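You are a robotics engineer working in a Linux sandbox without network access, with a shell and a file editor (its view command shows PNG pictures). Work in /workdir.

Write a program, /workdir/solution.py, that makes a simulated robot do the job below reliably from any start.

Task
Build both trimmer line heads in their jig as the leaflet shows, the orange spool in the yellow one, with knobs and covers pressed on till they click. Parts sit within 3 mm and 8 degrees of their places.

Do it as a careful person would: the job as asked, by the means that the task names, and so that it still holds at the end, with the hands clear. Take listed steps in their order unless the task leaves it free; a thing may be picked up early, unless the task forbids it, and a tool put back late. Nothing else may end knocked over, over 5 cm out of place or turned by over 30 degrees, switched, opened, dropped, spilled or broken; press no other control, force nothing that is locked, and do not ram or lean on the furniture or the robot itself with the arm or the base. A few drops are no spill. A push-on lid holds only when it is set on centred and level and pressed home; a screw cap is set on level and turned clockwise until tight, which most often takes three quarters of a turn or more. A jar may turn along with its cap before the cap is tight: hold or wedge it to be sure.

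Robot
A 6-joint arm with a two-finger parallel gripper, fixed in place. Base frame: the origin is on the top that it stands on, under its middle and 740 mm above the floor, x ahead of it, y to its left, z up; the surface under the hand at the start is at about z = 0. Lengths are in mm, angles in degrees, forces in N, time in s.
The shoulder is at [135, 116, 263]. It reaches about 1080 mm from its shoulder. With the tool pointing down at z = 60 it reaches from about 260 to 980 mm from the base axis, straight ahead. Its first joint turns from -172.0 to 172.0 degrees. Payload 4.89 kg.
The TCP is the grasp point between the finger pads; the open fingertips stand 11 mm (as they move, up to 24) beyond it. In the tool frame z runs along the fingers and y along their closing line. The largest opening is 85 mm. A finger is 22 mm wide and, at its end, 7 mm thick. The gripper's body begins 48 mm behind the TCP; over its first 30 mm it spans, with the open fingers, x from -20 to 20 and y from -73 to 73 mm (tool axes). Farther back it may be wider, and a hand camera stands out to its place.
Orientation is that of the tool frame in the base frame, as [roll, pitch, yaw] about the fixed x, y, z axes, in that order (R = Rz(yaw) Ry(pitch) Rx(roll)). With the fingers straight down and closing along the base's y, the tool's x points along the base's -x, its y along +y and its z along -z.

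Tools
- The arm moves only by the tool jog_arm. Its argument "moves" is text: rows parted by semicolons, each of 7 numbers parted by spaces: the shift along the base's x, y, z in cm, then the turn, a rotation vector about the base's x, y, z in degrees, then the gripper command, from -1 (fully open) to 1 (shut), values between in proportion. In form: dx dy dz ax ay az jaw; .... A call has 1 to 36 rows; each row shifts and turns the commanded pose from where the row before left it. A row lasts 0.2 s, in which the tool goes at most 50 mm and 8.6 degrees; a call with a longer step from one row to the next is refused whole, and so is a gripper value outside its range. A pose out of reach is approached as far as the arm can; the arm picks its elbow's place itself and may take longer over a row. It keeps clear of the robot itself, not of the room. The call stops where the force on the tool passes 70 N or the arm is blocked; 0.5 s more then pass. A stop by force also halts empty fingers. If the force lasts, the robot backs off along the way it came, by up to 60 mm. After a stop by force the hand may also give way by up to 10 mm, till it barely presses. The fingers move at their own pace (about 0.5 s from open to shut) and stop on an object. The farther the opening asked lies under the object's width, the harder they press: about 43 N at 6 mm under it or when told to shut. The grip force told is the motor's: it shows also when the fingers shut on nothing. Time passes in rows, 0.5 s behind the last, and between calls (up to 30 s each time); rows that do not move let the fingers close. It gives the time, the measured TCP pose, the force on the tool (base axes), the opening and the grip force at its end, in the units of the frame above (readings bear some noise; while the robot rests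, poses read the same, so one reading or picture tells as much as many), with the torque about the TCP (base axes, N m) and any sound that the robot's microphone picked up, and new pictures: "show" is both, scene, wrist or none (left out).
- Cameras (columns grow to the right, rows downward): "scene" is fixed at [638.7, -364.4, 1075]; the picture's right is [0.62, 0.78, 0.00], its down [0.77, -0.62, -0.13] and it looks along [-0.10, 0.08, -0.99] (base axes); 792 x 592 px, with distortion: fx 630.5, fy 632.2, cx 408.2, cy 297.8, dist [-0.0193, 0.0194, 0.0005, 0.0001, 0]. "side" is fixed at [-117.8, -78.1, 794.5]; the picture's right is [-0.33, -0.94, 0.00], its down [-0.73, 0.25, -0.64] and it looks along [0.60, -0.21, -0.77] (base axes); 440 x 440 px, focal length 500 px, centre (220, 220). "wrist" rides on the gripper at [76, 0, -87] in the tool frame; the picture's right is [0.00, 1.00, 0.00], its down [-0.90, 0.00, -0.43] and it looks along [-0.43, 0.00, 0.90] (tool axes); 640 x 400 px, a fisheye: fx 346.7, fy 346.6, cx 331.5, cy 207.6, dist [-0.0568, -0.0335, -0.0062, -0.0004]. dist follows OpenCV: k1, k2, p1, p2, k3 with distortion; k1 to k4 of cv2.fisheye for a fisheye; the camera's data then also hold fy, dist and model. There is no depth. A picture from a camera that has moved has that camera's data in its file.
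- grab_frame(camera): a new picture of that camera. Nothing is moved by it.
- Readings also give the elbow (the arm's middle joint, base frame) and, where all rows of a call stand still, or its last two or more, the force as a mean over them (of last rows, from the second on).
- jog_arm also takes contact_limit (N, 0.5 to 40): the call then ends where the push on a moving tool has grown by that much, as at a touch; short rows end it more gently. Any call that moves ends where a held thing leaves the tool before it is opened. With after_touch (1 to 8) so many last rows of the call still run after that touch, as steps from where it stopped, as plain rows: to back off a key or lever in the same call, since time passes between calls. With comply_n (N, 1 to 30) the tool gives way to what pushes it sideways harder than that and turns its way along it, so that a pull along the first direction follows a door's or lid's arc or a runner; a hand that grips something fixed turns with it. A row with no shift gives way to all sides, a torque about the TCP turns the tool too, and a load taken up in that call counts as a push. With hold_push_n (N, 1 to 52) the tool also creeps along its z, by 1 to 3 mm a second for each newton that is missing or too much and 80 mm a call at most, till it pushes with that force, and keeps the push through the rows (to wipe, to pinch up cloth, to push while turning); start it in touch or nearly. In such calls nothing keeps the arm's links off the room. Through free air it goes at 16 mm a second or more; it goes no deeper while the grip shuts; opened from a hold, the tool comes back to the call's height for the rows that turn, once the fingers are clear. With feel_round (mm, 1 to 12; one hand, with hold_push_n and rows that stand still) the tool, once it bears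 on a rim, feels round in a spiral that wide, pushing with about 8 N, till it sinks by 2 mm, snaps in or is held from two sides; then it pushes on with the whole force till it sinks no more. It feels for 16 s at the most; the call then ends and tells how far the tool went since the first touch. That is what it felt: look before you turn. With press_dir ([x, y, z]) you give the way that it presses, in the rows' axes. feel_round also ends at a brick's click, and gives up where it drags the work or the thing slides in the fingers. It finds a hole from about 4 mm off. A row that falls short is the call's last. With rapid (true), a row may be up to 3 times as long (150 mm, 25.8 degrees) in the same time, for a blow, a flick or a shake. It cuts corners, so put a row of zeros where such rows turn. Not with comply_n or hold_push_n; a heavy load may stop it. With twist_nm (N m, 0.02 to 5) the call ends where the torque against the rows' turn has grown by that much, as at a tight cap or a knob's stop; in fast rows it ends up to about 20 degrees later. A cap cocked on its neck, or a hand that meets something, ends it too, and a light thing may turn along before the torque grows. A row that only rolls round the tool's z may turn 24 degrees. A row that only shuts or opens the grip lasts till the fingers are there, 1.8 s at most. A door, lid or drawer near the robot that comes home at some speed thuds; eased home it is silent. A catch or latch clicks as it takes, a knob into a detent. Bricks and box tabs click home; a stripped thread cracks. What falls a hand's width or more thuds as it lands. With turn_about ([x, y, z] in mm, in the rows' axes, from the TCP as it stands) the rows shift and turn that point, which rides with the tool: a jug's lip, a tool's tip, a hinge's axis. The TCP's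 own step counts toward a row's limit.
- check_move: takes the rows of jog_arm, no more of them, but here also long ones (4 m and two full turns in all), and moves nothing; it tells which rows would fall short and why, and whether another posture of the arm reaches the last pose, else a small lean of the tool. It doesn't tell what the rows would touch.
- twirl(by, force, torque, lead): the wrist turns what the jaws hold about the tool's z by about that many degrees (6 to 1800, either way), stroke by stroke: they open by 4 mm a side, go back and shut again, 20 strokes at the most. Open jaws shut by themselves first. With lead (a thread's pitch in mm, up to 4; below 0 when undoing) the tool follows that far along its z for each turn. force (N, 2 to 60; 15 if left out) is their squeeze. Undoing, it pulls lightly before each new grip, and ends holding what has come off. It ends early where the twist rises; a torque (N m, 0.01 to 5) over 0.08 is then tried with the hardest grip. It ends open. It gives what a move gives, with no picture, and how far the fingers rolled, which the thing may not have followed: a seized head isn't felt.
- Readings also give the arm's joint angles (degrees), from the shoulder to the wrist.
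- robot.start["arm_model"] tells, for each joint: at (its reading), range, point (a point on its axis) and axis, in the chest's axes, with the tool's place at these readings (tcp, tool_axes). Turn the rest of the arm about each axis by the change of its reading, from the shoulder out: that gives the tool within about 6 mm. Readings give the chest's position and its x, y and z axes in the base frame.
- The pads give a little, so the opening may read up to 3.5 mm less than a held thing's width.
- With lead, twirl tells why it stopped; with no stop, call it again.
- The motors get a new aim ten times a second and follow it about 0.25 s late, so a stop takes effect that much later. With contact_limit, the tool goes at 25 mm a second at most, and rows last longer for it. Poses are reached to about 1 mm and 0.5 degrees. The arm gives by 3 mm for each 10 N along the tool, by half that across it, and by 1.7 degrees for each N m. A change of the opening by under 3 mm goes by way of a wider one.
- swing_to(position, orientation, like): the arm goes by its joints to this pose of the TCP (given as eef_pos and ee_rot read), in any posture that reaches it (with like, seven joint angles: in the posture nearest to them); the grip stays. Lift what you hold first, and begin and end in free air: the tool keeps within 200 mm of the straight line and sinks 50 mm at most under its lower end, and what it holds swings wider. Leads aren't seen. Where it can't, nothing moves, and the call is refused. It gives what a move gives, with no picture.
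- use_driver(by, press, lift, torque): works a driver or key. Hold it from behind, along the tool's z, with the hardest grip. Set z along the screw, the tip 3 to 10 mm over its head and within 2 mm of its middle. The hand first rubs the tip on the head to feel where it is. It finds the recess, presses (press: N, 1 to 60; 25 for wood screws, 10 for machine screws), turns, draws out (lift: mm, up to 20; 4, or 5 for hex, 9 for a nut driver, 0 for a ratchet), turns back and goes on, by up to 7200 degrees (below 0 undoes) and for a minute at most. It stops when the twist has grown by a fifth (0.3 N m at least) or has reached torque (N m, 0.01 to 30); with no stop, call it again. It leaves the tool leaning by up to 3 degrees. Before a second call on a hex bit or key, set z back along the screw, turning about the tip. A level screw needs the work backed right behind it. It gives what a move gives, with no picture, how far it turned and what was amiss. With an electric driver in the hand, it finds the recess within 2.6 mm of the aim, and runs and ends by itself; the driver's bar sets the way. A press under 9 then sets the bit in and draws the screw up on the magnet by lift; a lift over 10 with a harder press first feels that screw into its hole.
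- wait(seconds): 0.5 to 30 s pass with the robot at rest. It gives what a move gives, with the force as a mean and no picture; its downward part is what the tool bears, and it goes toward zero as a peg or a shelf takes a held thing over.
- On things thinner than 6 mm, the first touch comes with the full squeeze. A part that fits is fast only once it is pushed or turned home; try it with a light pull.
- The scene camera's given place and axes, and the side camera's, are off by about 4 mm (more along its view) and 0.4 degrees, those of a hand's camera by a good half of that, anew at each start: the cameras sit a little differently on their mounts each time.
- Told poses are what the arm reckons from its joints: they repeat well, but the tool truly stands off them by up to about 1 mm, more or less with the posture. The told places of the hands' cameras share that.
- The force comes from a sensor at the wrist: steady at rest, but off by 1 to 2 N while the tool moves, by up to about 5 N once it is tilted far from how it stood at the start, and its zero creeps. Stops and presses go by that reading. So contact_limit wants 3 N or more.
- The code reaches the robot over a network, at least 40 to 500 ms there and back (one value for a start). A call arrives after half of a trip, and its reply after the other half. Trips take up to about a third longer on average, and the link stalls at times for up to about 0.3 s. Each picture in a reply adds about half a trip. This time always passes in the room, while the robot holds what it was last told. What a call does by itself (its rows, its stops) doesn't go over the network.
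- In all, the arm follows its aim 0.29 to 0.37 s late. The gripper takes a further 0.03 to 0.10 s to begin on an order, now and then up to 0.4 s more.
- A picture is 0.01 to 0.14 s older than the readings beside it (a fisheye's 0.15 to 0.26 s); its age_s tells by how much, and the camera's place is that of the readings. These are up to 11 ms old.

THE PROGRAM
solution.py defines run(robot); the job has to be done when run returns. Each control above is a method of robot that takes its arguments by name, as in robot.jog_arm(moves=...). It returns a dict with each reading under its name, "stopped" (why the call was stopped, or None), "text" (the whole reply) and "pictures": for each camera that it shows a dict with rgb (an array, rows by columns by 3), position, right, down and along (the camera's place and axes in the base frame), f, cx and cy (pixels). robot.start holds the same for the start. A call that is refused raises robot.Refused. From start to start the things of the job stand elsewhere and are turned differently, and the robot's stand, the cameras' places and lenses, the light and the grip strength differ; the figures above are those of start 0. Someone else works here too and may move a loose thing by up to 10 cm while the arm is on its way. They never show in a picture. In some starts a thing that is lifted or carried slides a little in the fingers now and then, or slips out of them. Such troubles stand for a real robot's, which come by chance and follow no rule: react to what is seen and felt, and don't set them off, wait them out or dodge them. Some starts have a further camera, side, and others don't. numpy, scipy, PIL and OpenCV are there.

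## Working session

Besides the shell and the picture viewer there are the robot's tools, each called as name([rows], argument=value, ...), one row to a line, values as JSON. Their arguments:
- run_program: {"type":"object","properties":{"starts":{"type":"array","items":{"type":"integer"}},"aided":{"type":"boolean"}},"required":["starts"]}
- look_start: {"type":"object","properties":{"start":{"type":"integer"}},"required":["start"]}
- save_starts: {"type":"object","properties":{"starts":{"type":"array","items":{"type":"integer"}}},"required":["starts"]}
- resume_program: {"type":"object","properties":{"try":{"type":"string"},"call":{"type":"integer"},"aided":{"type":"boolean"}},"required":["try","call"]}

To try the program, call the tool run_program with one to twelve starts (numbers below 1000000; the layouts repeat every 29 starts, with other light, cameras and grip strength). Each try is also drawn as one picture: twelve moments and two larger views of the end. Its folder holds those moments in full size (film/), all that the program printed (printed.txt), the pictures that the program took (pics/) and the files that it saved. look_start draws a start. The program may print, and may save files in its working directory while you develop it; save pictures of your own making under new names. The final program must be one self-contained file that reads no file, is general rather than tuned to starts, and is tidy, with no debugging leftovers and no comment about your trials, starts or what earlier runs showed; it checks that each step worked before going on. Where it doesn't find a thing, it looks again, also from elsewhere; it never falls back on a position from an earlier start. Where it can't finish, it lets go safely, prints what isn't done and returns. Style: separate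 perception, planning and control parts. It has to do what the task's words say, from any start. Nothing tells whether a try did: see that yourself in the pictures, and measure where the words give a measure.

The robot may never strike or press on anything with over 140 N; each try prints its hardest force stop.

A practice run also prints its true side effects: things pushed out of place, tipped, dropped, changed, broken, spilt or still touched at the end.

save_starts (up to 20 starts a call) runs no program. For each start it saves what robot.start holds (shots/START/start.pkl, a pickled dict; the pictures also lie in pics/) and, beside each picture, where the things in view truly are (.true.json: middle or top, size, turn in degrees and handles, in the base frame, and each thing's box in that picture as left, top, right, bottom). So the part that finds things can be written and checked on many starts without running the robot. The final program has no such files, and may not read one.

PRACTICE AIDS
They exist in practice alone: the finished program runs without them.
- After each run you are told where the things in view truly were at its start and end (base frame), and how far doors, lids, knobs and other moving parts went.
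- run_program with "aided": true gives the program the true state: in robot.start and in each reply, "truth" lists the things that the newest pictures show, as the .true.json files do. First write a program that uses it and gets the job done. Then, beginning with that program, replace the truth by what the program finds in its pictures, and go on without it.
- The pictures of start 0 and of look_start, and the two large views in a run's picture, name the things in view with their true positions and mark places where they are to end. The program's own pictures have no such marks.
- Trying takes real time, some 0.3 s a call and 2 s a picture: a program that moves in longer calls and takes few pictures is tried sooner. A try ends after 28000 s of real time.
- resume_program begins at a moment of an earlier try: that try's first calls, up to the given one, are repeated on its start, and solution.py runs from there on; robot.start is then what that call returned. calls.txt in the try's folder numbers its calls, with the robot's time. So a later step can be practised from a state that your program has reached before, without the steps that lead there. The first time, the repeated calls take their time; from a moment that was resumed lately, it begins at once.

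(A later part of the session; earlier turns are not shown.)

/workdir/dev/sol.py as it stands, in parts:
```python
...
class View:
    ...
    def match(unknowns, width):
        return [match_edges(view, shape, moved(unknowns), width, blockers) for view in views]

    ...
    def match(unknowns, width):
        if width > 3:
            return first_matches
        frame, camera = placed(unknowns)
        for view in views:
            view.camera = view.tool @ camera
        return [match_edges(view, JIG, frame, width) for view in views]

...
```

run_program(starts=[120,129,130,131,132,133,134,135,136,137,138,139])

```text
start 120: the program ran to its end; ended at 628 s after 381 calls; force stops 0; side effects: none; picture: runs/027_start120/film.png
truly, at the start (base frame, mm): line eyelet middle [125.0, -586.0, 8.0], turned 167.0 degrees; line eyelet middle [31.0, -475.0, 8.0], turned 172.0 degrees; yellow housing middle [324.0, -181.0, 17.0], turned -81.0 degrees; coil spring middle [356.0, -487.0, 8.0], turned 91.0 degrees; orange line spool middle [127.0, -240.0, 20.0], turned 17.0 degrees; line eyelet middle [233.0, -683.0, 8.0], turned -9.0 degrees; line eyelet middle [255.0, -736.0, 8.0], turned -10.0 degrees; red housing middle [427.0, -832.0, 17.0], turned 67.0 degrees; coil spring middle [172.0, -685.0, 8.0], turned -107.0 degrees; green line spool middle [136.0, -791.0, 20.0], turned 135.0 degrees; bump knob middle [455.0, -217.0, 12.0], turned 144.0 degrees; yellow cover middle [352.0, -319.0, 10.0], turned 60.0 degrees; bump knob middle [388.0, -710.0, 12.0], turned -64.0 degrees; red cover middle [391.0, -585.0, 10.0], turned -81.0 degrees; line head leaflet middle [566.0, -513.0, 133.0], turned -88.0 degrees
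truly, at the end (base frame, mm): line eyelet middle [251.0, -394.0, 31.0], turned 90.0 degrees; line eyelet middle [250.0, -472.0, 31.0], turned 90.0 degrees; yellow housing middle [250.0, -433.0, 27.0], turned -90.0 degrees; coil spring middle [251.0, -433.0, 22.0], turned -179.0 degrees; orange line spool middle [250.0, -433.0, 38.0], turned 35.0 degrees; line eyelet middle [251.0, -529.0, 31.0], turned -90.0 degrees; line eyelet middle [249.0, -607.0, 31.0], turned -90.0 degrees; red housing middle [250.0, -568.0, 27.0], turned 90.0 degrees; coil spring middle [250.0, -568.0, 22.0], turned -62.0 degrees; green line spool middle [250.0, -568.0, 38.0], turned -140.0 degrees; bump knob middle [250.0, -433.0, 56.0], turned -126.0 degrees; yellow cover middle [250.0, -433.0, 49.0], turned 146.0 degrees; bump knob middle [250.0, -568.0, 56.0], turned 23.0 degrees; red cover middle [250.0, -568.0, 49.0], turned 9.0 degrees; line head leaflet middle [566.0, -513.0, 133.0], turned -88.0 degrees
Both heads are built.

start 129: the program ran to its end; ended at 659 s after 385 calls; force stops 0; side effects: none; picture: runs/027_start129/film.png
truly, at the start (base frame, mm): line eyelet middle [757.0, -230.0, 8.0], turned 15.0 degrees; line eyelet middle [538.0, -134.0, 8.0], turned -7.0 degrees; yellow housing middle [726.0, -133.0, 17.0], turned -154.0 degrees; coil spring middle [762.0, -324.0, 8.0], turned -33.0 degrees; orange line spool middle [888.0, -391.0, 20.0], turned 159.0 degrees; line eyelet middle [309.0, -282.0, 8.0], turned 113.0 degrees; line eyelet middle [228.0, -253.0, 8.0], turned -29.0 degrees; red housing middle [432.0, -90.0, 17.0], turned 149.0 degrees; coil spring middle [320.0, -131.0, 8.0], turned -165.0 degrees; green line spool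 middle [297.0, -375.0, 20.0], turned -158.0 degrees; bump knob middle [849.0, -170.0, 12.0], turned 162.0 degrees; yellow cover middle [693.0, -430.0, 10.0], turned -83.0 degrees; bump knob middle [285.0, -556.0, 12.0], turned 32.0 degrees; red cover middle [442.0, -418.0, 10.0], turned 135.0 degrees
truly, at the end (base frame, mm): line eyelet middle [579.0, -299.0, 31.0], turned 0.0 degrees; line eyelet middle [658.0, -300.0, 31.0], turned 0.0 degrees; yellow housing middle [618.0, -300.0, 27.0], turned 180.0 degrees; coil spring middle [618.0, -300.0, 22.0], turned -77.0 degrees; orange line spool middle [618.0, -300.0, 38.0], turned 159.0 degrees; line eyelet middle [521.0, -301.0, 31.0], turned 180.0 degrees; line eyelet middle [443.0, -300.0, 31.0], turned -1.0 degrees; red housing middle [482.0, -300.0, 27.0], turned 179.0 degrees; coil spring middle [482.0, -300.0, 22.0], turned -119.0 degrees; green line spool middle [482.0, -300.0, 38.0], turned 162.0 degrees; bump knob middle [618.0, -300.0, 56.0], turned 162.0 degrees; yellow cover middle [618.0, -300.0, 49.0], turned 0.0 degrees; bump knob middle [482.0, -300.0, 56.0], turned 0.0 degrees; red cover middle [482.0, -300.0, 49.0], turned -136.0 degrees; line head leaflet middle [592.0, -617.0, 133.0], turned 177.0 degrees
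Trying again with the eyelet of the red head: the eyelet does not sit in the fingers as it did.
Trying again with the eyelet of the red head: the eyelet does not sit in the fingers as it did.
Both heads are built.

start 130: the program ran to its end; ended at 733 s after 461 calls; force stops 0; side effects: none; picture: runs/027_start130/film.png
truly, at the start (base frame, mm): line eyelet middle [550.0, -140.0, 8.0], turned -105.0 degrees; line eyelet middle [657.0, -203.0, 8.0], turned -6.0 degrees; yellow housing middle [774.0, -120.0, 17.0], turned -43.0 degrees; coil spring middle [724.0, -329.0, 8.0], turned -159.0 degrees; orange line spool middle [751.0, -256.0, 20.0], turned 28.0 degrees; line eyelet middle [345.0, -288.0, 8.0], turned -136.0 degrees; line eyelet middle [385.0, -331.0, 8.0], turned 70.0 degrees; red housing middle [383.0, -85.0, 17.0], turned 8.0 degrees; coil spring middle [240.0, -227.0, 8.0], turned 15.0 degrees; green line spool middle [187.0, -466.0, 20.0], turned -162.0 degrees; bump knob middle [833.0, -301.0, 12.0], turned -97.0 degrees; yellow cover middle [584.0, -418.0, 10.0], turned -86.0 degrees; bump knob middle [324.0, -546.0, 12.0], turned 10.0 degrees; red cover middle [435.0, -447.0, 10.0], turned 176.0 degrees; line head leaflet middle [603.0, -619.0, 133.0], turned 178.0 degrees
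truly, at the end (base frame, mm): line eyelet middle [444.0, -300.0, 31.0], turned -180.0 degrees; line eyelet middle [658.0, -300.0, 31.0], turned 0.0 degrees; yellow housing middle [619.0, -300.0, 27.0], turned 0.0 degrees; coil spring middle [619.0, -300.0, 22.0], turned 172.0 degrees; orange line spool middle [619.0, -300.0, 38.0], turned -16.0 degrees; line eyelet middle [522.0, -300.0, 31.0], turned -180.0 degrees; line eyelet middle [579.0, -300.0, 31.0], turned 0.0 degrees; red housing middle [483.0, -300.0, 27.0], turned 0.0 degrees; coil spring middle [483.0, -300.0, 22.0], turned 36.0 degrees; green line spool middle [483.0, -300.0, 38.0], turned -166.0 degrees; bump knob middle [619.0, -300.0, 56.0], turned 100.0 degrees; yellow cover middle [619.0, -300.0, 49.0], turned -173.0 degrees; bump knob middle [483.0, -300.0, 56.0], turned -5.0 degrees; red cover middle [483.0, -300.0, 49.0], turned 129.0 degrees; line head leaflet middle [603.0, -619.0, 133.0], turned 178.0 degrees
Trying again with the red housing of the red head: the red housing has slipped out.
Trying again with the eyelet of the yellow head: the eyelet does not sit in the fingers as it did.
Trying again with the eyelet of the red head: the eyelet has moved.
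Trying again with the spring of the red head: the spring does not sit in the fingers as it did.
Trying again with the knob of the yellow head: the knob has slipped out.
Both heads are built.

start 131: the program ran to its end; ended at 673 s after 415 calls; force stops 0; side effects: none; picture: runs/027_start131/film.png
truly, at the start (base frame, mm): line eyelet middle [503.0, -106.0, 8.0], turned -163.0 degrees; line eyelet middle [848.0, -232.0, 8.0], turned 5.0 degrees; yellow housing middle [738.0, -203.0, 17.0], turned -117.0 degrees; coil spring middle [544.0, -374.0, 8.0], turned -72.0 degrees; orange line spool middle [709.0, -356.0, 20.0], turned 45.0 degrees; line eyelet middle [251.0, -313.0, 8.0], turned -134.0 degrees; line eyelet middle [299.0, -412.0, 8.0], turned -176.0 degrees; red housing middle [354.0, -112.0, 17.0], turned 119.0 degrees; coil spring middle [448.0, -110.0, 8.0], turned -78.0 degrees; green line spool middle [239.0, -486.0, 20.0], turned 150.0 degrees; bump knob middle [874.0, -279.0, 12.0], turned -176.0 degrees; yellow cover middle [596.0, -99.0, 10.0], turned 103.0 degrees; bump knob middle [211.0, -368.0, 12.0], turned -60.0 degrees; red cover middle [402.0, -391.0, 10.0], turned -96.0 degrees; line head leaflet middle [530.0, -559.0, 133.0], turned 179.0 degrees
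truly, at the end (base frame, mm): line eyelet middle [608.0, -250.0, 31.0], turned 180.0 degrees; line eyelet middle [472.0, -250.0, 31.0], turned 0.0 degrees; yellow housing middle [569.0, -250.0, 27.0], turned 180.0 degrees; coil spring middle [569.0, -250.0, 22.0], turned 17.0 degrees; orange line spool middle [569.0, -250.0, 38.0], turned -5.0 degrees; line eyelet middle [530.0, -250.0, 31.0], turned 179.0 degrees; line eyelet middle [393.0, -250.0, 31.0], turned 179.0 degrees; red housing middle [432.0, -250.0, 27.0], turned 180.0 degrees; coil spring middle [433.0, -250.0, 22.0], turned -124.0 degrees; green line spool middle [432.0, -250.0, 38.0], turned 144.0 degrees; bump knob middle [569.0, -250.0, 56.0], turned -176.0 degrees; yellow cover middle [569.0, -250.0, 49.0], turned 59.0 degrees; bump knob middle [432.0, -250.0, 56.0], turned -106.0 degrees; red cover middle [432.0, -250.0, 49.0], turned -144.0 degrees; line head leaflet middle [530.0, -559.0, 133.0], turned 179.0 degrees
Trying again with the red housing of the red head: the red housing has slipped out.
Trying again with the red housing of the red head: the red housing has moved.
Both heads are built.

start 132: the program ran to its end; ended at 548 s after 370 calls; force stops 0; side effects: none; picture: runs/027_start132/film.png
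truly, at the start (base frame, mm): line eyelet middle [855.0, -221.0, 8.0], turned -153.0 degrees; line eyelet middle [725.0, -324.0, 8.0], turned -48.0 degrees; yellow housing middle [766.0, -151.0, 17.0], turned -92.0 degrees; coil spring middle [781.0, -233.0, 8.0], turned -52.0 degrees; orange line spool middle [793.0, -305.0, 20.0], turned 116.0 degrees; line eyelet middle [247.0, -405.0, 8.0], turned 107.0 degrees; line eyelet middle [245.0, -486.0, 8.0], turned -3.0 degrees; red housing middle [362.0, -177.0, 17.0], turned -153.0 degrees; coil spring middle [348.0, -380.0, 8.0], turned -11.0 degrees; green line spool middle [589.0, -155.0, 20.0], turned 17.0 degrees; bump knob middle [752.0, -489.0, 12.0], turned 83.0 degrees; yellow cover middle [610.0, -446.0, 10.0], turned -124.0 degrees; bump knob middle [198.0, -361.0, 12.0], turned -15.0 degrees; red cover middle [426.0, -441.0, 10.0], turned 2.0 degrees
truly, at the end (base frame, mm): line eyelet middle [443.0, -300.0, 31.0], turned -180.0 degrees; line eyelet middle [657.0, -300.0, 31.0], turned 0.0 degrees; yellow housing middle [618.0, -300.0, 27.0], turned -180.0 degrees; coil spring middle [619.0, -300.0, 22.0], turned -143.0 degrees; orange line spool middle [619.0, -301.0, 38.0], turned 69.0 degrees; line eyelet middle [579.0, -300.0, 31.0], turned -180.0 degrees; line eyelet middle [521.0, -300.0, 31.0], turned 0.0 degrees; red housing middle [482.0, -300.0, 27.0], turned 180.0 degrees; coil spring middle [482.0, -300.0, 22.0], turned 65.0 degrees; green line spool middle [482.0, -300.0, 38.0], turned -77.0 degrees; bump knob middle [618.0, -301.0, 56.0], turned 23.0 degrees; yellow cover middle [618.0, -300.0, 49.0], turned 146.0 degrees; bump knob middle [482.0, -300.0, 56.0], turned -27.0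 degrees; red cover middle [482.0, -300.0, 49.0], turned -46.0 degrees; line head leaflet middle [519.0, -626.0, 133.0], turned -179.0 degrees
Trying again with the eyelet of the red head: the eyelet does not sit in the fingers as it did.
Both heads are built.

start 133: the program ran to its end; ended at 775 s after 486 calls; force stops 0; side effects: none; picture: runs/027_start133/film.png
truly, at the start (base frame, mm): line eyelet middle [830.0, -446.0, 8.0], turned 131.0 degrees; line eyelet middle [782.0, -86.0, 8.0], turned -52.0 degrees; yellow housing middle [699.0, -169.0, 17.0], turned 172.0 degrees; coil spring middle [836.0, -70.0, 8.0], turned -143.0 degrees; orange line spool middle [812.0, -280.0, 20.0], turned -35.0 degrees; line eyelet middle [290.0, -291.0, 8.0], turned -29.0 degrees; line eyelet middle [272.0, -546.0, 8.0], turned 11.0 degrees; red housing middle [370.0, -162.0, 17.0], turned -106.0 degrees; coil spring middle [314.0, -387.0, 8.0], turned 59.0 degrees; green line spool middle [206.0, -450.0, 20.0], turned -175.0 degrees; bump knob middle [926.0, -393.0, 12.0], turned 58.0 degrees; yellow cover middle [628.0, -438.0, 10.0], turned 50.0 degrees; bump knob middle [415.0, -421.0, 12.0], turned 156.0 degrees; red cover middle [583.0, -142.0, 10.0], turned 1.0 degrees
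truly, at the end (base frame, mm): line eyelet middle [522.0, -300.0, 31.0], turned 180.0 degrees; line eyelet middle [657.0, -299.0, 31.0], turned -1.0 degrees; yellow housing middle [618.0, -300.0, 27.0], turned 179.0 degrees; coil spring middle [482.0, -299.0, 22.0], turned -144.0 degrees; orange line spool middle [618.0, -300.0, 38.0], turned 60.0 degrees; line eyelet middle [579.0, -299.0, 31.0], turned 0.0 degrees; line eyelet middle [444.0, -300.0, 31.0], turned 0.0 degrees; red housing middle [483.0, -300.0, 27.0], turned -180.0 degrees; coil spring middle [619.0, -300.0, 22.0], turned 104.0 degrees; green line spool middle [483.0, -300.0, 38.0], turned -177.0 degrees; bump knob middle [483.0, -300.0, 56.0], turned 44.0 degrees; yellow cover middle [618.0, -300.0, 49.0], turned 136.0 degrees; bump knob middle [618.0, -300.0, 56.0], turned 101.0 degrees; red cover middle [483.0, -300.0, 49.0], turned -47.0 degrees; line head leaflet middle [535.0, -628.0, 133.0], turned -179.0 degrees
Trying again with the eyelet of the yellow head: the eyelet has moved.
Trying again with the eyelet of the yellow head: the eyelet does not sit in the fingers as it did.
Trying again with the spring of the yellow head: the spring does not sit in the fingers as it did.
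Trying again with the spring of the yellow head: the spring has slipped out.
Trying again with the orange spool of the yellow head: the orange spool has slipped out.
Both heads are built.

start 134: the program ran to its end; ended at 779 s after 451 calls; force stops 0; side effects: none; picture: runs/027_start134/film.png
truly, at the start (base frame, mm): line eyelet middle [252.0, -876.0, 8.0], turned -157.0 degrees; line eyelet middle [393.0, -688.0, 8.0], turned -153.0 degrees; yellow housing middle [521.0, -557.0, 17.0], turned 102.0 degrees; coil spring middle [280.0, -786.0, 8.0], turned 80.0 degrees; orange line spool middle [333.0, -744.0, 20.0], turned 23.0 degrees; line eyelet middle [-123.0, -360.0, 8.0], turned -27.0 degrees; line eyelet middle [123.0, -401.0, 8.0], turned -82.0 degrees; red housing middle [302.0, -403.0, 17.0], turned -38.0 degrees; coil spring middle [-143.0, -300.0, 8.0], turned 118.0 degrees; green line spool middle [147.0, -287.0, 20.0], turned 34.0 degrees; bump knob middle [369.0, -927.0, 12.0], turned -152.0 degrees; yellow cover middle [133.0, -656.0, 10.0], turned 90.0 degrees; bump knob middle [66.0, -441.0, 12.0], turned -45.0 degrees; red cover middle [17.0, -539.0, 10.0], turned 165.0 degrees
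truly, at the end (base frame, mm): line eyelet middle [192.0, -546.0, 31.0], turned 135.0 degrees; line eyelet middle [288.0, -642.0, 31.0], turned 135.0 degrees; yellow housing middle [260.0, -614.0, 27.0], turned 135.0 degrees; coil spring middle [260.0, -614.0, 22.0], turned -9.0 degrees; orange line spool middle [260.0, -614.0, 38.0], turned -19.0 degrees; line eyelet middle [136.0, -491.0, 31.0], turned -45.0 degrees; line eyelet middle [232.0, -586.0, 31.0], turned -44.0 degrees; red housing middle [164.0, -518.0, 27.0], turned -45.0 degrees; coil spring middle [164.0, -518.0, 22.0], turned 147.0 degrees; green line spool middle [164.0, -519.0, 38.0], turned 79.0 degrees; bump knob middle [164.0, -519.0, 56.0], turned 119.0 degrees; yellow cover middle [260.0, -614.0, 49.0], turned -5.0 degrees; bump knob middle [260.0, -614.0, 56.0], turned 1.0 degrees; red cover middle [164.0, -518.0, 49.0], turned 118.0 degrees; line head leaflet middle [-52.0, -745.0, 133.0], turned 138.0 degrees
Both heads are built.

start 135: the program ran to its end; ended at 603 s after 401 calls; force stops 0; side effects: none; picture: runs/027_start135/film.png
truly, at the start (base frame, mm): line eyelet middle [568.0, -411.0, 8.0], turned 29.0 degrees; line eyelet middle [922.0, -279.0, 8.0], turned 60.0 degrees; yellow housing middle [808.0, -307.0, 17.0], turned -11.0 degrees; coil spring middle [720.0, -353.0, 8.0], turned 171.0 degrees; orange line spool middle [834.0, -444.0, 20.0], turned 47.0 degrees; line eyelet middle [332.0, -64.0, 8.0], turned 179.0 degrees; line eyelet middle [555.0, -193.0, 8.0], turned -113.0 degrees; red housing middle [616.0, -113.0, 17.0], turned 179.0 degrees; coil spring middle [280.0, -285.0, 8.0], turned -124.0 degrees; green line spool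 middle [281.0, -429.0, 20.0], turned -167.0 degrees; bump knob middle [738.0, -465.0, 12.0], turned 21.0 degrees; yellow cover middle [645.0, -451.0, 10.0], turned -180.0 degrees; bump knob middle [515.0, -139.0, 12.0], turned -63.0 degrees; red cover middle [438.0, -421.0, 10.0], turned -69.0 degrees; line head leaflet middle [607.0, -606.0, 133.0], turned 180.0 degrees
truly, at the end (base frame, mm): line eyelet middle [657.0, -301.0, 31.0], turned 0.0 degrees; line eyelet middle [443.0, -301.0, 31.0], turned 0.0 degrees; yellow housing middle [618.0, -300.0, 27.0], turned 0.0 degrees; coil spring middle [617.0, -300.0, 22.0], turned 172.0 degrees; orange line spool middle [618.0, -300.0, 38.0], turned -25.0 degrees; line eyelet middle [522.0, -299.0, 31.0], turned -179.0 degrees; line eyelet middle [578.0, -300.0, 31.0], turned 180.0 degrees; red housing middle [482.0, -300.0, 27.0], turned -179.0 degrees; coil spring middle [482.0, -300.0, 22.0], turned -168.0 degrees; green line spool middle [483.0, -301.0, 38.0], turned 148.0 degrees; bump knob middle [483.0, -301.0, 56.0], turned 78.0 degrees; yellow cover middle [618.0, -300.0, 49.0], turned 117.0 degrees; bump knob middle [618.0, -300.0, 56.0], turned -112.0 degrees; red cover middle [482.0, -300.0, 49.0], turned 19.0 degrees; line head leaflet middle [607.0, -606.0, 133.0], turned 180.0 degrees
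Trying again with the eyelet of the red head: the eyelet has slipped out.
Both heads are built.

start 136: the program ran to its end; ended at 658 s after 370 calls; force stops 0; side effects: none; picture: runs/027_start136/film.png
truly, at the start (base frame, mm): line eyelet middle [620.0, -130.0, 8.0], turned -33.0 degrees; line eyelet middle [757.0, -329.0, 8.0], turned -133.0 degrees; yellow housing middle [839.0, -190.0, 17.0], turned -67.0 degrees; coil spring middle [807.0, -310.0, 8.0], turned -13.0 degrees; orange line spool middle [509.0, -148.0, 20.0], turned -176.0 degrees; line eyelet middle [289.0, -196.0, 8.0], turned 58.0 degrees; line eyelet middle [373.0, -332.0, 8.0], turned 66.0 degrees; red housing middle [297.0, -328.0, 17.0], turned 177.0 degrees; coil spring middle [253.0, -121.0, 8.0], turned 145.0 degrees; green line spool middle [359.0, -203.0, 20.0], turned -135.0 degrees; bump knob middle [824.0, -545.0, 12.0], turned -166.0 degrees; yellow cover middle [645.0, -436.0, 10.0], turned -15.0 degrees; bump knob middle [298.0, -446.0, 12.0], turned 110.0 degrees; red cover middle [466.0, -436.0, 10.0], turned 178.0 degrees; line head leaflet middle [549.0, -612.0, 133.0], turned 178.0 degrees
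truly, at the end (base frame, mm): line eyelet middle [443.0, -300.0, 31.0], turned 1.0 degrees; line eyelet middle [657.0, -299.0, 31.0], turned -180.0 degrees; yellow housing middle [618.0, -300.0, 27.0], turned 1.0 degrees; coil spring middle [618.0, -300.0, 22.0], turned -57.0 degrees; orange line spool middle [618.0, -300.0, 38.0], turned 142.0 degrees; line eyelet middle [522.0, -300.0, 31.0], turned 1.0 degrees; line eyelet middle [579.0, -300.0, 31.0], turned 1.0 degrees; red housing middle [482.0, -300.0, 27.0], turned -180.0 degrees; coil spring middle [482.0, -300.0, 22.0], turned 114.0 degrees; green line spool middle [483.0, -300.0, 38.0], turned 179.0 degrees; bump knob middle [483.0, -300.0, 56.0], turned 110.0 degrees; yellow cover middle [618.0, -300.0, 49.0], turned -66.0 degrees; bump knob middle [618.0, -300.0, 56.0], turned 66.0 degrees; red cover middle [482.0, -300.0, 49.0], turned 132.0 degrees; line head leaflet middle [549.0, -612.0, 133.0], turned 178.0 degrees
Both heads are built.

start 137: the program ran to its end; ended at 826 s after 464 calls; force stops 0; side effects: none; picture: runs/027_start137/film.png
truly, at the start (base frame, mm): line eyelet middle [624.0, -166.0, 8.0], turned 21.0 degrees; line eyelet middle [687.0, -176.0, 8.0], turned 83.0 degrees; yellow housing middle [787.0, -193.0, 17.0], turned 85.0 degrees; coil spring middle [937.0, -282.0, 8.0], turned -61.0 degrees; orange line spool middle [836.0, -367.0, 20.0], turned 172.0 degrees; line eyelet middle [400.0, -465.0, 8.0], turned -108.0 degrees; line eyelet middle [256.0, -401.0, 8.0], turned -94.0 degrees; red housing middle [509.0, -121.0, 17.0], turned -93.0 degrees; coil spring middle [323.0, -310.0, 8.0], turned -15.0 degrees; green line spool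 middle [220.0, -260.0, 20.0], turned -90.0 degrees; bump knob middle [906.0, -113.0, 12.0], turned 97.0 degrees; yellow cover middle [648.0, -434.0, 10.0], turned -176.0 degrees; bump knob middle [382.0, -208.0, 12.0], turned -135.0 degrees; red cover middle [511.0, -424.0, 10.0], turned -132.0 degrees; line head leaflet middle [518.0, -616.0, 133.0], turned -177.0 degrees
truly, at the end (base frame, mm): line eyelet middle [521.0, -300.0, 31.0], turned 0.0 degrees; line eyelet middle [657.0, -300.0, 31.0], turned -180.0 degrees; yellow housing middle [618.0, -300.0, 27.0], turned -180.0 degrees; coil spring middle [482.0, -300.0, 22.0], turned -14.0 degrees; orange line spool middle [618.0, -301.0, 38.0], turned 54.0 degrees; line eyelet middle [579.0, -300.0, 31.0], turned -180.0 degrees; line eyelet middle [443.0, -300.0, 31.0], turned 180.0 degrees; red housing middle [482.0, -300.0, 27.0], turned 180.0 degrees; coil spring middle [618.0, -300.0, 22.0], turned -60.0 degrees; green line spool middle [482.0, -301.0, 38.0], turned -121.0 degrees; bump knob middle [482.0, -301.0, 56.0], turned 94.0 degrees; yellow cover middle [618.0, -300.0, 49.0], turned 135.0 degrees; bump knob middle [618.0, -301.0, 56.0], turned -104.0 degrees; red cover middle [482.0, -300.0, 49.0], turned -48.0 degrees; line head leaflet middle [518.0, -616.0, 133.0], turned -177.0 degrees
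Trying again with the eyelet of the yellow head: the eyelet has slipped out.
Trying again with the eyelet of the yellow head: the eyelet is not where it was seen.
Trying again with the orange spool of the yellow head: the orange spool does not sit in the fingers as it did.
Trying again with the orange spool of the yellow head: the orange spool is not where it was seen.
Both heads are built.

start 138: the program ran to its end; ended at 622 s after 424 calls; force stops 0; side effects: none; picture: runs/027_start138/film.png
truly, at the start (base frame, mm): line eyelet middle [667.0, -433.0, 8.0], turned 57.0 degrees; line eyelet middle [602.0, -172.0, 8.0], turned 64.0 degrees; yellow housing middle [738.0, -129.0, 17.0], turned 47.0 degrees; coil spring middle [728.0, -223.0, 8.0], turned 115.0 degrees; orange line spool middle [854.0, -295.0, 20.0], turned 38.0 degrees; line eyelet middle [320.0, -329.0, 8.0], turned -83.0 degrees; line eyelet middle [280.0, -349.0, 8.0], turned -20.0 degrees; red housing middle [291.0, -213.0, 17.0], turned -8.0 degrees; coil spring middle [176.0, -458.0, 8.0], turned -92.0 degrees; green line spool middle [513.0, -108.0, 20.0], turned 11.0 degrees; bump knob middle [752.0, -442.0, 12.0], turned -35.0 degrees; yellow cover middle [930.0, -465.0, 10.0], turned -56.0 degrees; bump knob middle [363.0, -410.0, 12.0], turned 9.0 degrees; red cover middle [573.0, -433.0, 10.0], turned 99.0 degrees; line head leaflet middle [550.0, -603.0, 133.0], turned -180.0 degrees
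truly, at the end (base frame, mm): line eyelet middle [580.0, -300.0, 31.0], turned 0.0 degrees; line eyelet middle [658.0, -300.0, 31.0], turned 0.0 degrees; yellow housing middle [619.0, -300.0, 27.0], turned 0.0 degrees; coil spring middle [619.0, -300.0, 22.0], turned 70.0 degrees; orange line spool middle [619.0, -300.0, 38.0], turned -10.0 degrees; line eyelet middle [521.0, -300.0, 31.0], turned 0.0 degrees; line eyelet middle [443.0, -300.0, 31.0], turned 0.0 degrees; red housing middle [482.0, -300.0, 27.0], turned 0.0 degrees; coil spring middle [482.0, -301.0, 22.0], turned -116.0 degrees; green line spool middle [482.0, -301.0, 38.0], turned -31.0 degrees; bump knob middle [619.0, -300.0, 56.0], turned -80.0 degrees; yellow cover middle [619.0, -300.0, 49.0], turned -59.0 degrees; bump knob middle [482.0, -301.0, 56.0], turned -36.0 degrees; red cover middle [482.0, -300.0, 49.0], turned -171.0 degrees; line head leaflet middle [550.0, -603.0, 133.0], turned -180.0 degrees
Trying again with the eyelet of the yellow head: the eyelet does not sit in the fingers as it did.
Trying again with the eyelet of the yellow head: the eyelet does not sit in the fingers as it did.
Trying again with the orange spool of the yellow head: the orange spool does not sit in the fingers as it did.
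Both heads are built.

start 139: the program ran to its end; ended at 652 s after 400 calls; force stops 0; side effects: none; picture: runs/027_start139/film.png
truly, at the start (base frame, mm): line eyelet middle [480.0, -140.0, 8.0], turned 97.0 degrees; line eyelet middle [834.0, -201.0, 8.0], turned 69.0 degrees; yellow housing middle [792.0, -116.0, 17.0], turned -117.0 degrees; coil spring middle [663.0, -76.0, 8.0], turned 132.0 degrees; orange line spool middle [882.0, -446.0, 20.0], turned 158.0 degrees; line eyelet middle [307.0, -325.0, 8.0], turned 64.0 degrees; line eyelet middle [175.0, -278.0, 8.0], turned 173.0 degrees; red housing middle [292.0, -129.0, 17.0], turned 138.0 degrees; coil spring middle [285.0, -231.0, 8.0], turned -150.0 degrees; green line spool middle [454.0, -76.0, 20.0], turned 1.0 degrees; bump knob middle [515.0, -405.0, 12.0], turned 20.0 degrees; yellow cover middle [782.0, -279.0, 10.0], turned 169.0 degrees; bump knob middle [272.0, -470.0, 12.0], turned -123.0 degrees; red cover middle [398.0, -381.0, 10.0], turned 156.0 degrees; line head leaflet middle [545.0, -565.0, 133.0], turned 178.0 degrees
truly, at the end (base frame, mm): line eyelet middle [579.0, -250.0, 31.0], turned -180.0 degrees; line eyelet middle [658.0, -250.0, 31.0], turned 0.0 degrees; yellow housing middle [619.0, -250.0, 27.0], turned -180.0 degrees; coil spring middle [619.0, -250.0, 22.0], turned 87.0 degrees; orange line spool middle [619.0, -250.0, 38.0], turned 159.0 degrees; line eyelet middle [522.0, -250.0, 31.0], turned 0.0 degrees; line eyelet middle [444.0, -249.0, 31.0], turned -180.0 degrees; red housing middle [483.0, -250.0, 27.0], turned 180.0 degrees; coil spring middle [483.0, -250.0, 22.0], turned 165.0 degrees; green line spool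 middle [483.0, -250.0, 38.0], turned -39.0 degrees; bump knob middle [619.0, -250.0, 56.0], turned -27.0 degrees; yellow cover middle [619.0, -250.0, 49.0], turned 120.0 degrees; bump knob middle [483.0, -250.0, 56.0], turned -123.0 degrees; red cover middle [483.0, -250.0, 49.0], turned 108.0 degrees; line head leaflet middle [545.0, -565.0, 133.0], turned 178.0 degrees
Both heads are built.
```

```bash
cd /workdir && python3 dev/summ.py 027 | cut -c1-170 | grep -v "2 checks"; python3 - <<'E'
import re,glob,numpy as np
# forces met outside insertion and set-down
for f in sorted(glob.glob('/workdir/runs/02[67]*/log.txt')):
    L=open(f).read().split('\n'); big=[]
    for i,l in enumerate(L):
        m=re.match(r'   > (\S+) \[(.*?)\] \[.*?\] F \[(.*?)\] o (\S+)',l)
        if m:
            F=np.linalg.norm(np.array(m.group(3).split(','),float))
            if F>16: big.append((m.group(1),round(F)))
    if big: print(f.split('/')[-2],big)
E
```

```text
027_start120 placed 14 t 627.30
027_start129 placed 14 t 658.80
  218.20 p40 eyelet red: TROUBLE the eyelet does not sit in the fingers as it did
  246.90 p44 eyelet red: TROUBLE the eyelet does not sit in the fingers as it did
027_start130 placed 14 t 732.40
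  107.00 p21 red housing red: TROUBLE the red housing has slipped out
  127.20 p26 red housing red: FOUND red housing (False, array([ 394. , -116.4,   17. ]), 0) []
  216.90 p43 eyelet yellow: TROUBLE the eyelet does not sit in the fingers as it did
  301.50 p57 eyelet red: TROUBLE the eyelet has moved
  438.80 p78 spring red: TROUBLE the spring does not sit in the fingers as it did
  564.00 p99 knob yellow: TROUBLE the knob has slipped out
  581.60 p103 knob yellow: FOUND knob (False, array([ 800.9, -305.8,   12. ]), 0) []
027_start131 placed 14 t 673.00
  108.00 p21 red housing red: TROUBLE the red housing has slipped out
  127.40 p26 red housing red: FOUND red housing (False, array([ 353.8, -114.5,   17. ]), 0) []
  143.00 p28 red housing red: TROUBLE the red housing has moved
  157.30 p32 red housing red: FOUND red housing (False, array([349. , -49.9,  17. ]), 0) []
  353.90 p65 eyelet red: FOUND eyelet (False, array([ 298.9, -413. ,    8.2]), 0) []
027_start132 placed 14 t 547.70
  207.30 p42 eyelet red: TROUBLE the eyelet does not sit in the fingers as it did
  441.40 p84 knob yellow: 3 checks, off [ 0.85 -0.57] score 0.62 []
027_start133 placed 14 t 775.00
  129.00 p27 eyelet yellow: TROUBLE the eyelet has moved
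  209.60 p39 eyelet yellow: TROUBLE the eyelet does not sit in the fingers as it did
  365.80 p67 spring yellow: TROUBLE the spring does not sit in the fingers as it did
  391.00 p70 spring yellow: TROUBLE the spring has slipped out
  406.90 p74 spring yellow: FOUND spring (False, array([ 667. , -188.2,    8. ]), 0) []
  504.40 p89 orange spool yellow: TROUBLE the orange spool has slipped out
  521.70 p93 orange spool yellow: FOUND orange spool (False, array([ 792.3, -293.3,   20. ]), 0) []
027_start134 placed 14 t 779.10
  148.00 p26 red housing red: 3 checks, off [ 0.69 -0.42] score 0.6 []
027_start135 placed 14 t 603.30
  220.80 p42 eyelet red: TROUBLE the eyelet has slipped out
  238.80 p46 eyelet red: FOUND eyelet (True, array([ 479.5, -240.6,   18.2]), 3) []
027_start136 placed 14 t 657.50
027_start137 placed 14 t 825.50
  154.80 p29 eyelet yellow: TROUBLE the eyelet has slipped out
  175.30 p34 eyelet yellow: FOUND eyelet (True, array([ 649.1, -188.4,    6.3]), 86) []
  255.00 p41 eyelet yellow: TROUBLE the eyelet is not where it was seen
  303.50 p51 eyelet red: FOUND eyelet (False, array([ 556.8, -102.5,    8.2]), 0) []
  366.10 p62 eyelet red: FOUND eyelet (False, array([ 255. , -401.1,    8.2]), 0) []
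  470.90 p78 spring red: FOUND spring (True, array([ 937.1, -283.5,    9. ]), 8) []
  565.10 p88 orange spool yellow: TROUBLE the orange spool does not sit in the fingers as it did
  578.80 p90 orange spool yellow: TROUBLE the orange spool is not where it was seen
027_start138 placed 14 t 621.80
  173.40 p36 eyelet yellow: TROUBLE the eyelet does not sit in the fingers as it did
  195.30 p40 eyelet yellow: TROUBLE the eyelet does not sit in the fingers as it did
  393.40 p77 orange spool yellow: TROUBLE the orange spool does not sit in the fingers as it did
027_start139 placed 14 t 652.10
```

```bash
cd /workdir; ls; ls src dev; wc -l src/*; cat dev/build.sh
```

```text
dev
pics
runs
shots
solution.py
src
src_011
src_014
src_019
src_024
start0
v
dev:
a.pkl
a.txt
b.pkl
b.txt
build.sh
cal29.pkl
cam.py
col.py
common.py
drops.py
exp1.py
exp2.py
exp3.py
exp4.py
exp5.py
exp6.py
exp7.py
hooks.py
inject.py
inject2.py
jigs.pkl
kept.py
lib.py
m2.py
measure.py
old024.py
rv.py
slides.py
sol.py
summ.py
t1.py
t10.py
t11.py
t12.py
t13.py
t14.py
t15.py
t16.py
t17.py
t18.py
t19.py
t2.py
t20.py
t21.py
t22.py
t23.py
t24.py
t25.py
t26.py
t27.py
t28.py
t29.py
t3.py
t30.py
t31.py
t32.py
t33.py
t34.py
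t4.py
t5.py
t6.py
t7.py
t8.py
t9.py

src:
00_head.py
05_parts.py
10_perception.py
20_planning.py
30_control.py
35_scout.py
40_job.py
  106 src/00_head.py
  208 src/05_parts.py
  542 src/10_perception.py
  386 src/20_planning.py
  137 src/30_control.py
  181 src/35_scout.py
  313 src/40_job.py
 1873 total
#!/bin/bash
# usage: build.sh dev [extra.py] | final
cd /workdir
if [ "$1" = final ]; then cat src/*.py | grep -v '#dev$' > solution.py
else cat src/*.py dev/hooks.py ${2:+"$2"} > solution.py; fi
python3 -m py_compile solution.py && wc -l solution.py; rm -rf __pycache__
```

```bash
cd /workdir; cat src/00_head.py src/05_parts.py
```

```text
"""Builds two trimmer line heads in their jig, in the order of the leaflet.

The file has five parts: geometry, perception (pictures to poses), planning (poses to
clear grasps and paths), control (paths to robot calls) and the job itself.
Lengths are in mm, angles in degrees, forces in N; a pose is a 4 x 4 matrix.
"""
import contextlib
import copy
import functools
import itertools
import re
from dataclasses import dataclass, field

import cv2
import numpy as np
from scipy.spatial.transform import Rotation


class Trouble(Exception):
    """A try did not work out; the text tells what was seen or felt."""


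class Impasse(Exception):
    """The job cannot go on."""


# ======================================================================================
# Geometry
# ======================================================================================

UP = np.array([0.0, 0.0, 1.0])


def pose(xyz=(0, 0, 0), turn=(0, 0, 0)):
    """The pose with that origin and that rotation vector."""
    result = np.eye(4)
    result[:3, :3] = Rotation.from_rotvec(np.asarray(turn, float), degrees=True).as_matrix()
    result[:3, 3] = xyz
    return result


def upright(x, y, z=0.0, yaw=0.0):
    return pose((x, y, z), (0, 0, yaw))


def inverse(frame):
    result = np.eye(4)
    result[:3, :3] = frame[:3, :3].T
    result[:3, 3] = -frame[:3, 3] @ frame[:3, :3]
    return result


def apply(frame, points):
    return np.asarray(points, float) @ frame[:3, :3].T + frame[:3, 3]


def shifted(frame, by):
    result = frame.copy()
    result[:3, 3] += by
    return result


def turn_between(first, second):
    """The rotation vector, in base axes, that turns the first pose into the second."""
    return Rotation.from_matrix(second[:3, :3] @ first[:3, :3].T).as_rotvec(degrees=True)


def yaw_of(frame):
    return np.degrees(np.arctan2(frame[1, 0], frame[0, 0]))


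def tilt_of(frame):
    return np.degrees(np.arccos(np.clip(frame[2, 2], -1, 1)))


def wrap(angle, period=360.0):
    return (angle + period / 2) % period - period / 2


def heading(angle):
    return np.array([np.cos(np.radians(angle)), np.sin(np.radians(angle)), 0.0])


def length(vectors):
    return np.linalg.norm(vectors, axis=-1)


def unit(vectors):
    return vectors / (length(vectors)[..., None] + 1e-12)


def apart(first, second):
    """The level distance between two poses."""
    return length(first[:2, 3] - second[:2, 3])


def hand_pose(xyz, yaw, lean=0.0):
    """The tool pointing down with its camera towards yaw; lean tips it about its closing line."""
    return pose(xyz, (0, 0, yaw)) @ pose(turn=(180, 0, 0)) @ pose(turn=(0, lean, 0))


def fingertip(opening):
    """How far the fingertips stand beyond the TCP: they swing forward as they close."""
    return np.sqrt(57.0 ** 2 - (opening / 2 - 5.5) ** 2) - 32.6


# ---- The parts: each has its origin under the middle of its foot. ----------------------

def arc(radius, z, count, middle=0.0, half=180.0, x=0.0):
    """Points along a level arc, each with its tangent."""
    angles = np.radians(middle + half * ((np.arange(count) + 0.5) / count * 2 - 1))
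    cos, sin, zero = np.cos(angles), np.sin(angles), np.zeros(count)
    return np.stack([x + radius * cos, radius * sin, z + zero, -sin, cos, zero], axis=1)


def segment(start, end, count):
    """Points along a straight edge, kept off its corners, each with its tangent."""
    start, end = np.array(start, float), np.array(end, float)
    along = ((np.arange(count) + 1.0) / (count + 1))[:, None]
    return np.hstack([start + along * (end - start), np.tile(unit(end - start), (count, 1))])


def circles(spacing, *rounds):
    """Points along level circles, each circle given as its radius and height."""
    return np.vstack([arc(radius, z, int(2 * np.pi * radius / spacing)) for radius, z in rounds])


def mirrored(edges):
    """The edges of one quadrant, mirrored into all four."""
    return np.vstack([np.vstack(edges) * [u, v, 1, u, v, 1] for u in (1, -1) for v in (1, -1)])


def spots(*edges):
    return np.vstack(edges)[:, :3]


def in_tube(points, inner, outer, low, high, x=0.0):
    """Which points lie inside a tube; its skin is left out, so that it hides no edge of its own."""
    radius, z = np.hypot(points[..., 0] - x, points[..., 1]), points[..., 2]
    return (radius >= inner + (0.3 if inner else 0)) & (radius < outer - 0.3) & (z > low + 0.1) & (z < high - 0.3)


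@dataclass(eq=False)
class Shape:
    """What a thing looks like: edges, outlines of upright cylinders, and tinted surface spots."""
    edges: np.ndarray
    solid: callable
    barrels: list = field(default_factory=list)     # radius, lower end, upper end
    tints: tuple = ("thing", "thing")
    inside: np.ndarray = None                       # spots that show the first tint
    outside: np.ndarray = None                      # spots that do not show the second

    def edges_from(self, eye):
        edges = [self.edges]
        for radius, low, high in self.barrels:
            swing = np.degrees(np.arccos(min(1.0, radius / (length(eye[:2]) + 1e-9))))
            for side in (swing, -swing):
                foot = radius * heading(np.degrees(np.arctan2(eye[1], eye[0])) + side)
                edges.append(segment(foot + low * UP, foot + high * UP, int((high - low) / 2.5)))
        return np.vstack(edges)


RING_X = 67.9                       # the yellow ring's middle in the jig; the red one is opposite
PLATE_HALF, PLATE_TOP, RING_TOP = np.array([132.0, 71.0]), 10.3, 16.8
SLOT_X, SLOT_HALF, SILL, RIM, POST, CUP_FLOOR = 39.15, 6.9, 12.8, 34.0, 27.8, 4.1


def ring_solid(points):
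    return in_tube(points, 42.4, 49.0, 0, RING_TOP) & (abs(points[..., 0]) > 6.9)


def jig_solid(points):
    plate = (abs(points[..., :2]) < PLATE_HALF).all(axis=-1) & (points[..., 2] < PLATE_TOP - 0.6)
    return plate | ring_solid(points - [RING_X, 0, 0]) | ring_solid(points + [RING_X, 0, 0])


def housing_solid(points):
    wall = in_tube(points, 38.2, 42.0, 0, RIM) & ((abs(points[..., 1]) > SLOT_HALF + 0.3) | (points[..., 2] < SILL - 0.3))
    return wall | in_tube(points, 0, 6.0, 0, POST) | in_tube(points, 0, 42.0, 0, CUP_FLOOR)


def eyelet_solid(points):
    x, y = abs(points[..., 0]), abs(points[..., 1])
    return (x < 5.2) & (abs(points[..., 2] - 8) < 7.5) & ((y < 6.0) | ((x > 3.3) & (y < 9.4)))


RING = Shape(
    edges=mirrored([arc(42.4, RING_TOP, 14, 39, 39), arc(49.0, RING_TOP, 14, 39, 39),
                    segment((6.65, 42.2, RING_TOP), (6.65, 48.3, RING_TOP), 4)]),
    solid=ring_solid)
JIG = Shape(
    edges=np.vstack([RING.edges + [x, 0, 0, 0, 0, 0] for x in (RING_X, -RING_X)]),
    solid=jig_solid)
HOUSING = Shape(
    edges=np.vstack([arc(6.05, POST, 12), mirrored([
        arc(38.2, RIM, 14, 52, 38), arc(42.0, RIM, 14, 52, 38), arc(42.0, 0, 6, 38, 38),
        arc(38.2, SILL, 2, 4, 4), arc(42.0, SILL, 2, 4, 4),
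        segment((37.6, SLOT_HALF, RIM), (41.4, SLOT_HALF, RIM), 3),
        segment((37.6, SLOT_HALF, SILL), (37.6, SLOT_HALF, RIM), 4),
        segment((41.4, SLOT_HALF, SILL), (41.4, SLOT_HALF, RIM), 4),
        segment((5.8, 42.5, 11.4), (5.8, 48.9, 11.4), 2), segment((0, 48.9, 11.4), (5.8, 48.9, 11.4), 2)])]),
    solid=housing_solid, tints=("plastic", "thing"),
    inside=spots(arc(40, RIM, 8, 90, 70), arc(40, RIM, 8, -90, 70), arc(22, CUP_FLOOR, 8), arc(3, POST, 8)),
    outside=spots(arc(55, 0, 24)))
EYELET = Shape(
    edges=mirrored([segment((5.45, -0.7, 15.8), (5.45, 9.7, 15.8), 6), segment((3.0, 6.3, 15.8), (3.0, 9.7, 15.8), 2),
                    segment((3.0, 9.7, 15.8), (5.45, 9.7, 15.8), 2), segment((-0.7, 6.3, 15.8), (3.0, 6.3, 15.8), 3)]),
    solid=eyelet_solid, tints=("metal", "metal"),
    inside=spots(mirrored([segment((4.2, -1, 15.8), (4.2, 10.5, 15.8), 5), segment((1, -1, 15.8), (1, 6.5, 15.8), 4)])),
    outside=spots(mirrored([segment((7.3, -1, 15.8), (7.3, 11, 15.8), 5), segment((-1, 8.4, 15.8), (2, 8.4, 15.8), 3),
                            segment((0, 12, 15.8), (7, 12, 15.8), 2)])))
SPRING = Shape(
    edges=np.vstack([arc(9.2, 15.4, 36), arc(7.3, 15.4, 24), arc(9.2, 1.0, 16)]),
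    solid=lambda points: in_tube(points, 7.3, 9.2, 0, 15.4),
    inside=spots(arc(8.2, 15.4, 24), arc(9.0, 7, 12)), outside=spots(arc(12.5, 15.4, 16), arc(12.5, 0, 16)))
SPOOL = Shape(
    edges=np.vstack([arc(29.5, 21.0, 56), arc(29.4, 0, 32), arc(10.0, 38.0, 24), arc(10.0, 21.0, 12)]),
    solid=lambda points: in_tube(points, 0, 29.5, 0, 21.0) | in_tube(points, 0, 10.0, 0, 38.0),
    barrels=[(10.0, 21.0, 38.0)], inside=spots(arc(21, 21, 14), arc(5, 39, 12)), outside=spots(arc(38, 0, 24)))
KNOB = Shape(
    edges=np.vstack([arc(16.4, 19.2, 40), arc(16.4, 0, 40)]),
    solid=lambda points: in_tube(points, 0, 16.4, 0, 19.2) | in_tube(points, 0, 13.5, 0, 24.0),
    barrels=[(16.4, 0, 19.2)], inside=spots(arc(5, 24, 6), arc(11, 24, 14)), outside=spots(arc(23, 0, 24)))
COVER = Shape(
    edges=np.vstack([arc(44.8, 6.3, 56), arc(44.8, 0, 32), arc(24.0, 17.7, 28), arc(18.3, 17.7, 28), arc(18.3, 5.4, 20)]),
    solid=lambda points: in_tube(points, 18.3, 44.8, 5.4, 6.6) | in_tube(points, 18.3, 24.0, 5.4, 17.7)
    | in_tube(points, 42, 44.8, 0, 6.3), tints=("plastic", "thing"),
    inside=spots(arc(35, 6.3, 16), arc(21, 17.7, 8)), outside=spots(arc(53, 0, 24), arc(7, 0, 12)))


# The same parts with all their edges, for when they may lie in any way.
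WHOLE_HOUSING = Shape(circles(3.0, (38.2, RIM), (42.0, RIM), (42.0, 0), (6.0, POST), (6.0, CUP_FLOOR), (38.2, CUP_FLOOR)),
                      HOUSING.solid, [(42.0, 0, RIM), (6.0, CUP_FLOOR, POST)])
WHOLE_EYELET = Shape(
    np.vstack([EYELET.edges, EYELET.edges - [0, 0, 15.1, 0, 0, 0],
               mirrored([segment((x, y, -1), (x, y, 17.5), 10) for x, y in ((5.45, 9.7), (3.0, 9.7), (3.0, 6.3))]),
               *(circles(1.5, (3.6, x), (1.9, x))[:, [2, 1, 0, 5, 4, 3]] + [0, 0, 8.25, 0, 0, 0] for x in (5.5, -5.5))]),
    EYELET.solid)
WHOLE_SPRING = Shape(circles(1.6, (7.3, 0.5), (7.3, 15.4), *((9.2, z) for z in np.linspace(0.5, 15.4, 6))),
                     SPRING.solid, [(9.2, 0, 16.0)])
WHOLE_SPOOL = Shape(circles(3.0, (29.5, 21.0), (29.5, 0), (10.0, 39.0), (10.0, 21.0), (10.0, 0)),
                    SPOOL.solid, [(10.0, 21.0, 39.0), (29.0, 0, 21.0)],
                    tints=("paper", "paper"), inside=spots(arc(20, -0.2, 12), arc(5, 39, 6)), outside=spots(arc(22, 21, 12)))
WHOLE_KNOB = Shape(circles(2.0, (16.4, 19.2), (16.4, 0), (10.3, 0), (12.0, 24.0)), KNOB.solid, [(16.4, 0, 19.2)])
WHOLE_COVER = Shape(circles(3.0, (44.8, 6.3), (44.8, 0), (24.0, 17.7), (24.0, 6.6), (18.3, 17.7), (18.3, 5.4)),
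                    COVER.solid, [(24.0, 6.6, 17.7)])


@dataclass(eq=False)
class Kind:
    """A kind of part: its looks, its size, and where it is gripped."""
    name: str
    shape: Shape
    whole: Shape
    radius: float
    height: float
    grip_width: float
    grip_height: float      # of the fingertips over its foot
    handles: list           # the stretches of it that can be pinched: radius, lower end, upper end
    least_score: float
    keyed: bool = False     # its turn about the upright matters
    reversible: bool = False    # it is the same upside down


KINDS = {kind.name: kind for kind in (
    Kind("housing", HOUSING, WHOLE_HOUSING, 49.0, 34.0, 12.0, 12.0, [(6.0, 13.0, POST)], 0.6, keyed=True),
    Kind("eyelet", EYELET, WHOLE_EYELET, 11.4, 16.5, 11.0, 4.0, [(11.4, 0.5, 16.0)], 0.55, keyed=True, reversible=True),
    Kind("spring", SPRING, WHOLE_SPRING, 9.5, 16.0, 18.4, 3.5, [(9.3, 0.0, 16.0)], 0.47, reversible=True),
    Kind("spool", SPOOL, WHOLE_SPOOL, 29.5, 40.0, 20.0, 23.5, [(10.0, 24.0, 40.0), (29.5, 0.0, 21.0)], 0.48),
    Kind("knob", KNOB, WHOLE_KNOB, 17.5, 24.0, 33.0, 6.0, [(16.5, 0.0, 17.0)], 0.6),
    Kind("cover", COVER, WHOLE_COVER, 45.5, 19.0, 47.0, 8.5, [(23.7, 9.0, 17.7)], 0.57))}


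@dataclass(eq=False)
class Part:
    kind: Kind
    colour: str             # empty for the kinds whose parts are all alike
    pose: np.ndarray
    score: float = 0.0      # how much it looked like its kind
    grain: float = 0.0      # the size of a pixel where it was seen
    setbacks: int = 0       # how often the hand failed to take it
    astray: bool = False    # it does not stand upright on the table

    def __str__(self):
        return f"{self.colour} {self.kind.name}".strip()

    @property
    def middle(self):
        return apply(self.pose, self.kind.height / 2 * UP)

    @property
    def hull(self):
        return apply(self.pose, self.kind.whole.edges[:, :3])

    @property
    def radius(self):
        return length((self.hull - self.middle)[:, :2]).max() if self.astray else self.kind.radius

    @property
    def tilt(self):
        return abs(wrap(tilt_of(self.pose), 180)) if self.kind.reversible else tilt_of(self.pose)

    @property
    def top(self):
        return self.hull[:, 2].max() + 1.0


# The leaflet leans back from its lower edge, which is its frame's x axis; y points behind it.
LEAFLET_HALF, LEAFLET_DEPTH, LEAFLET_HEIGHT = 210.0, 190.0, 265.0
# The plate that the robot stands on, as its two corners, and the camera post on that plate.
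PLINTH = np.array([[-117.0, -218.0, 68.0], [153.0, 125.0, 101.0]])
CAMERA_POST = np.array([-85.0, -170.0])
```

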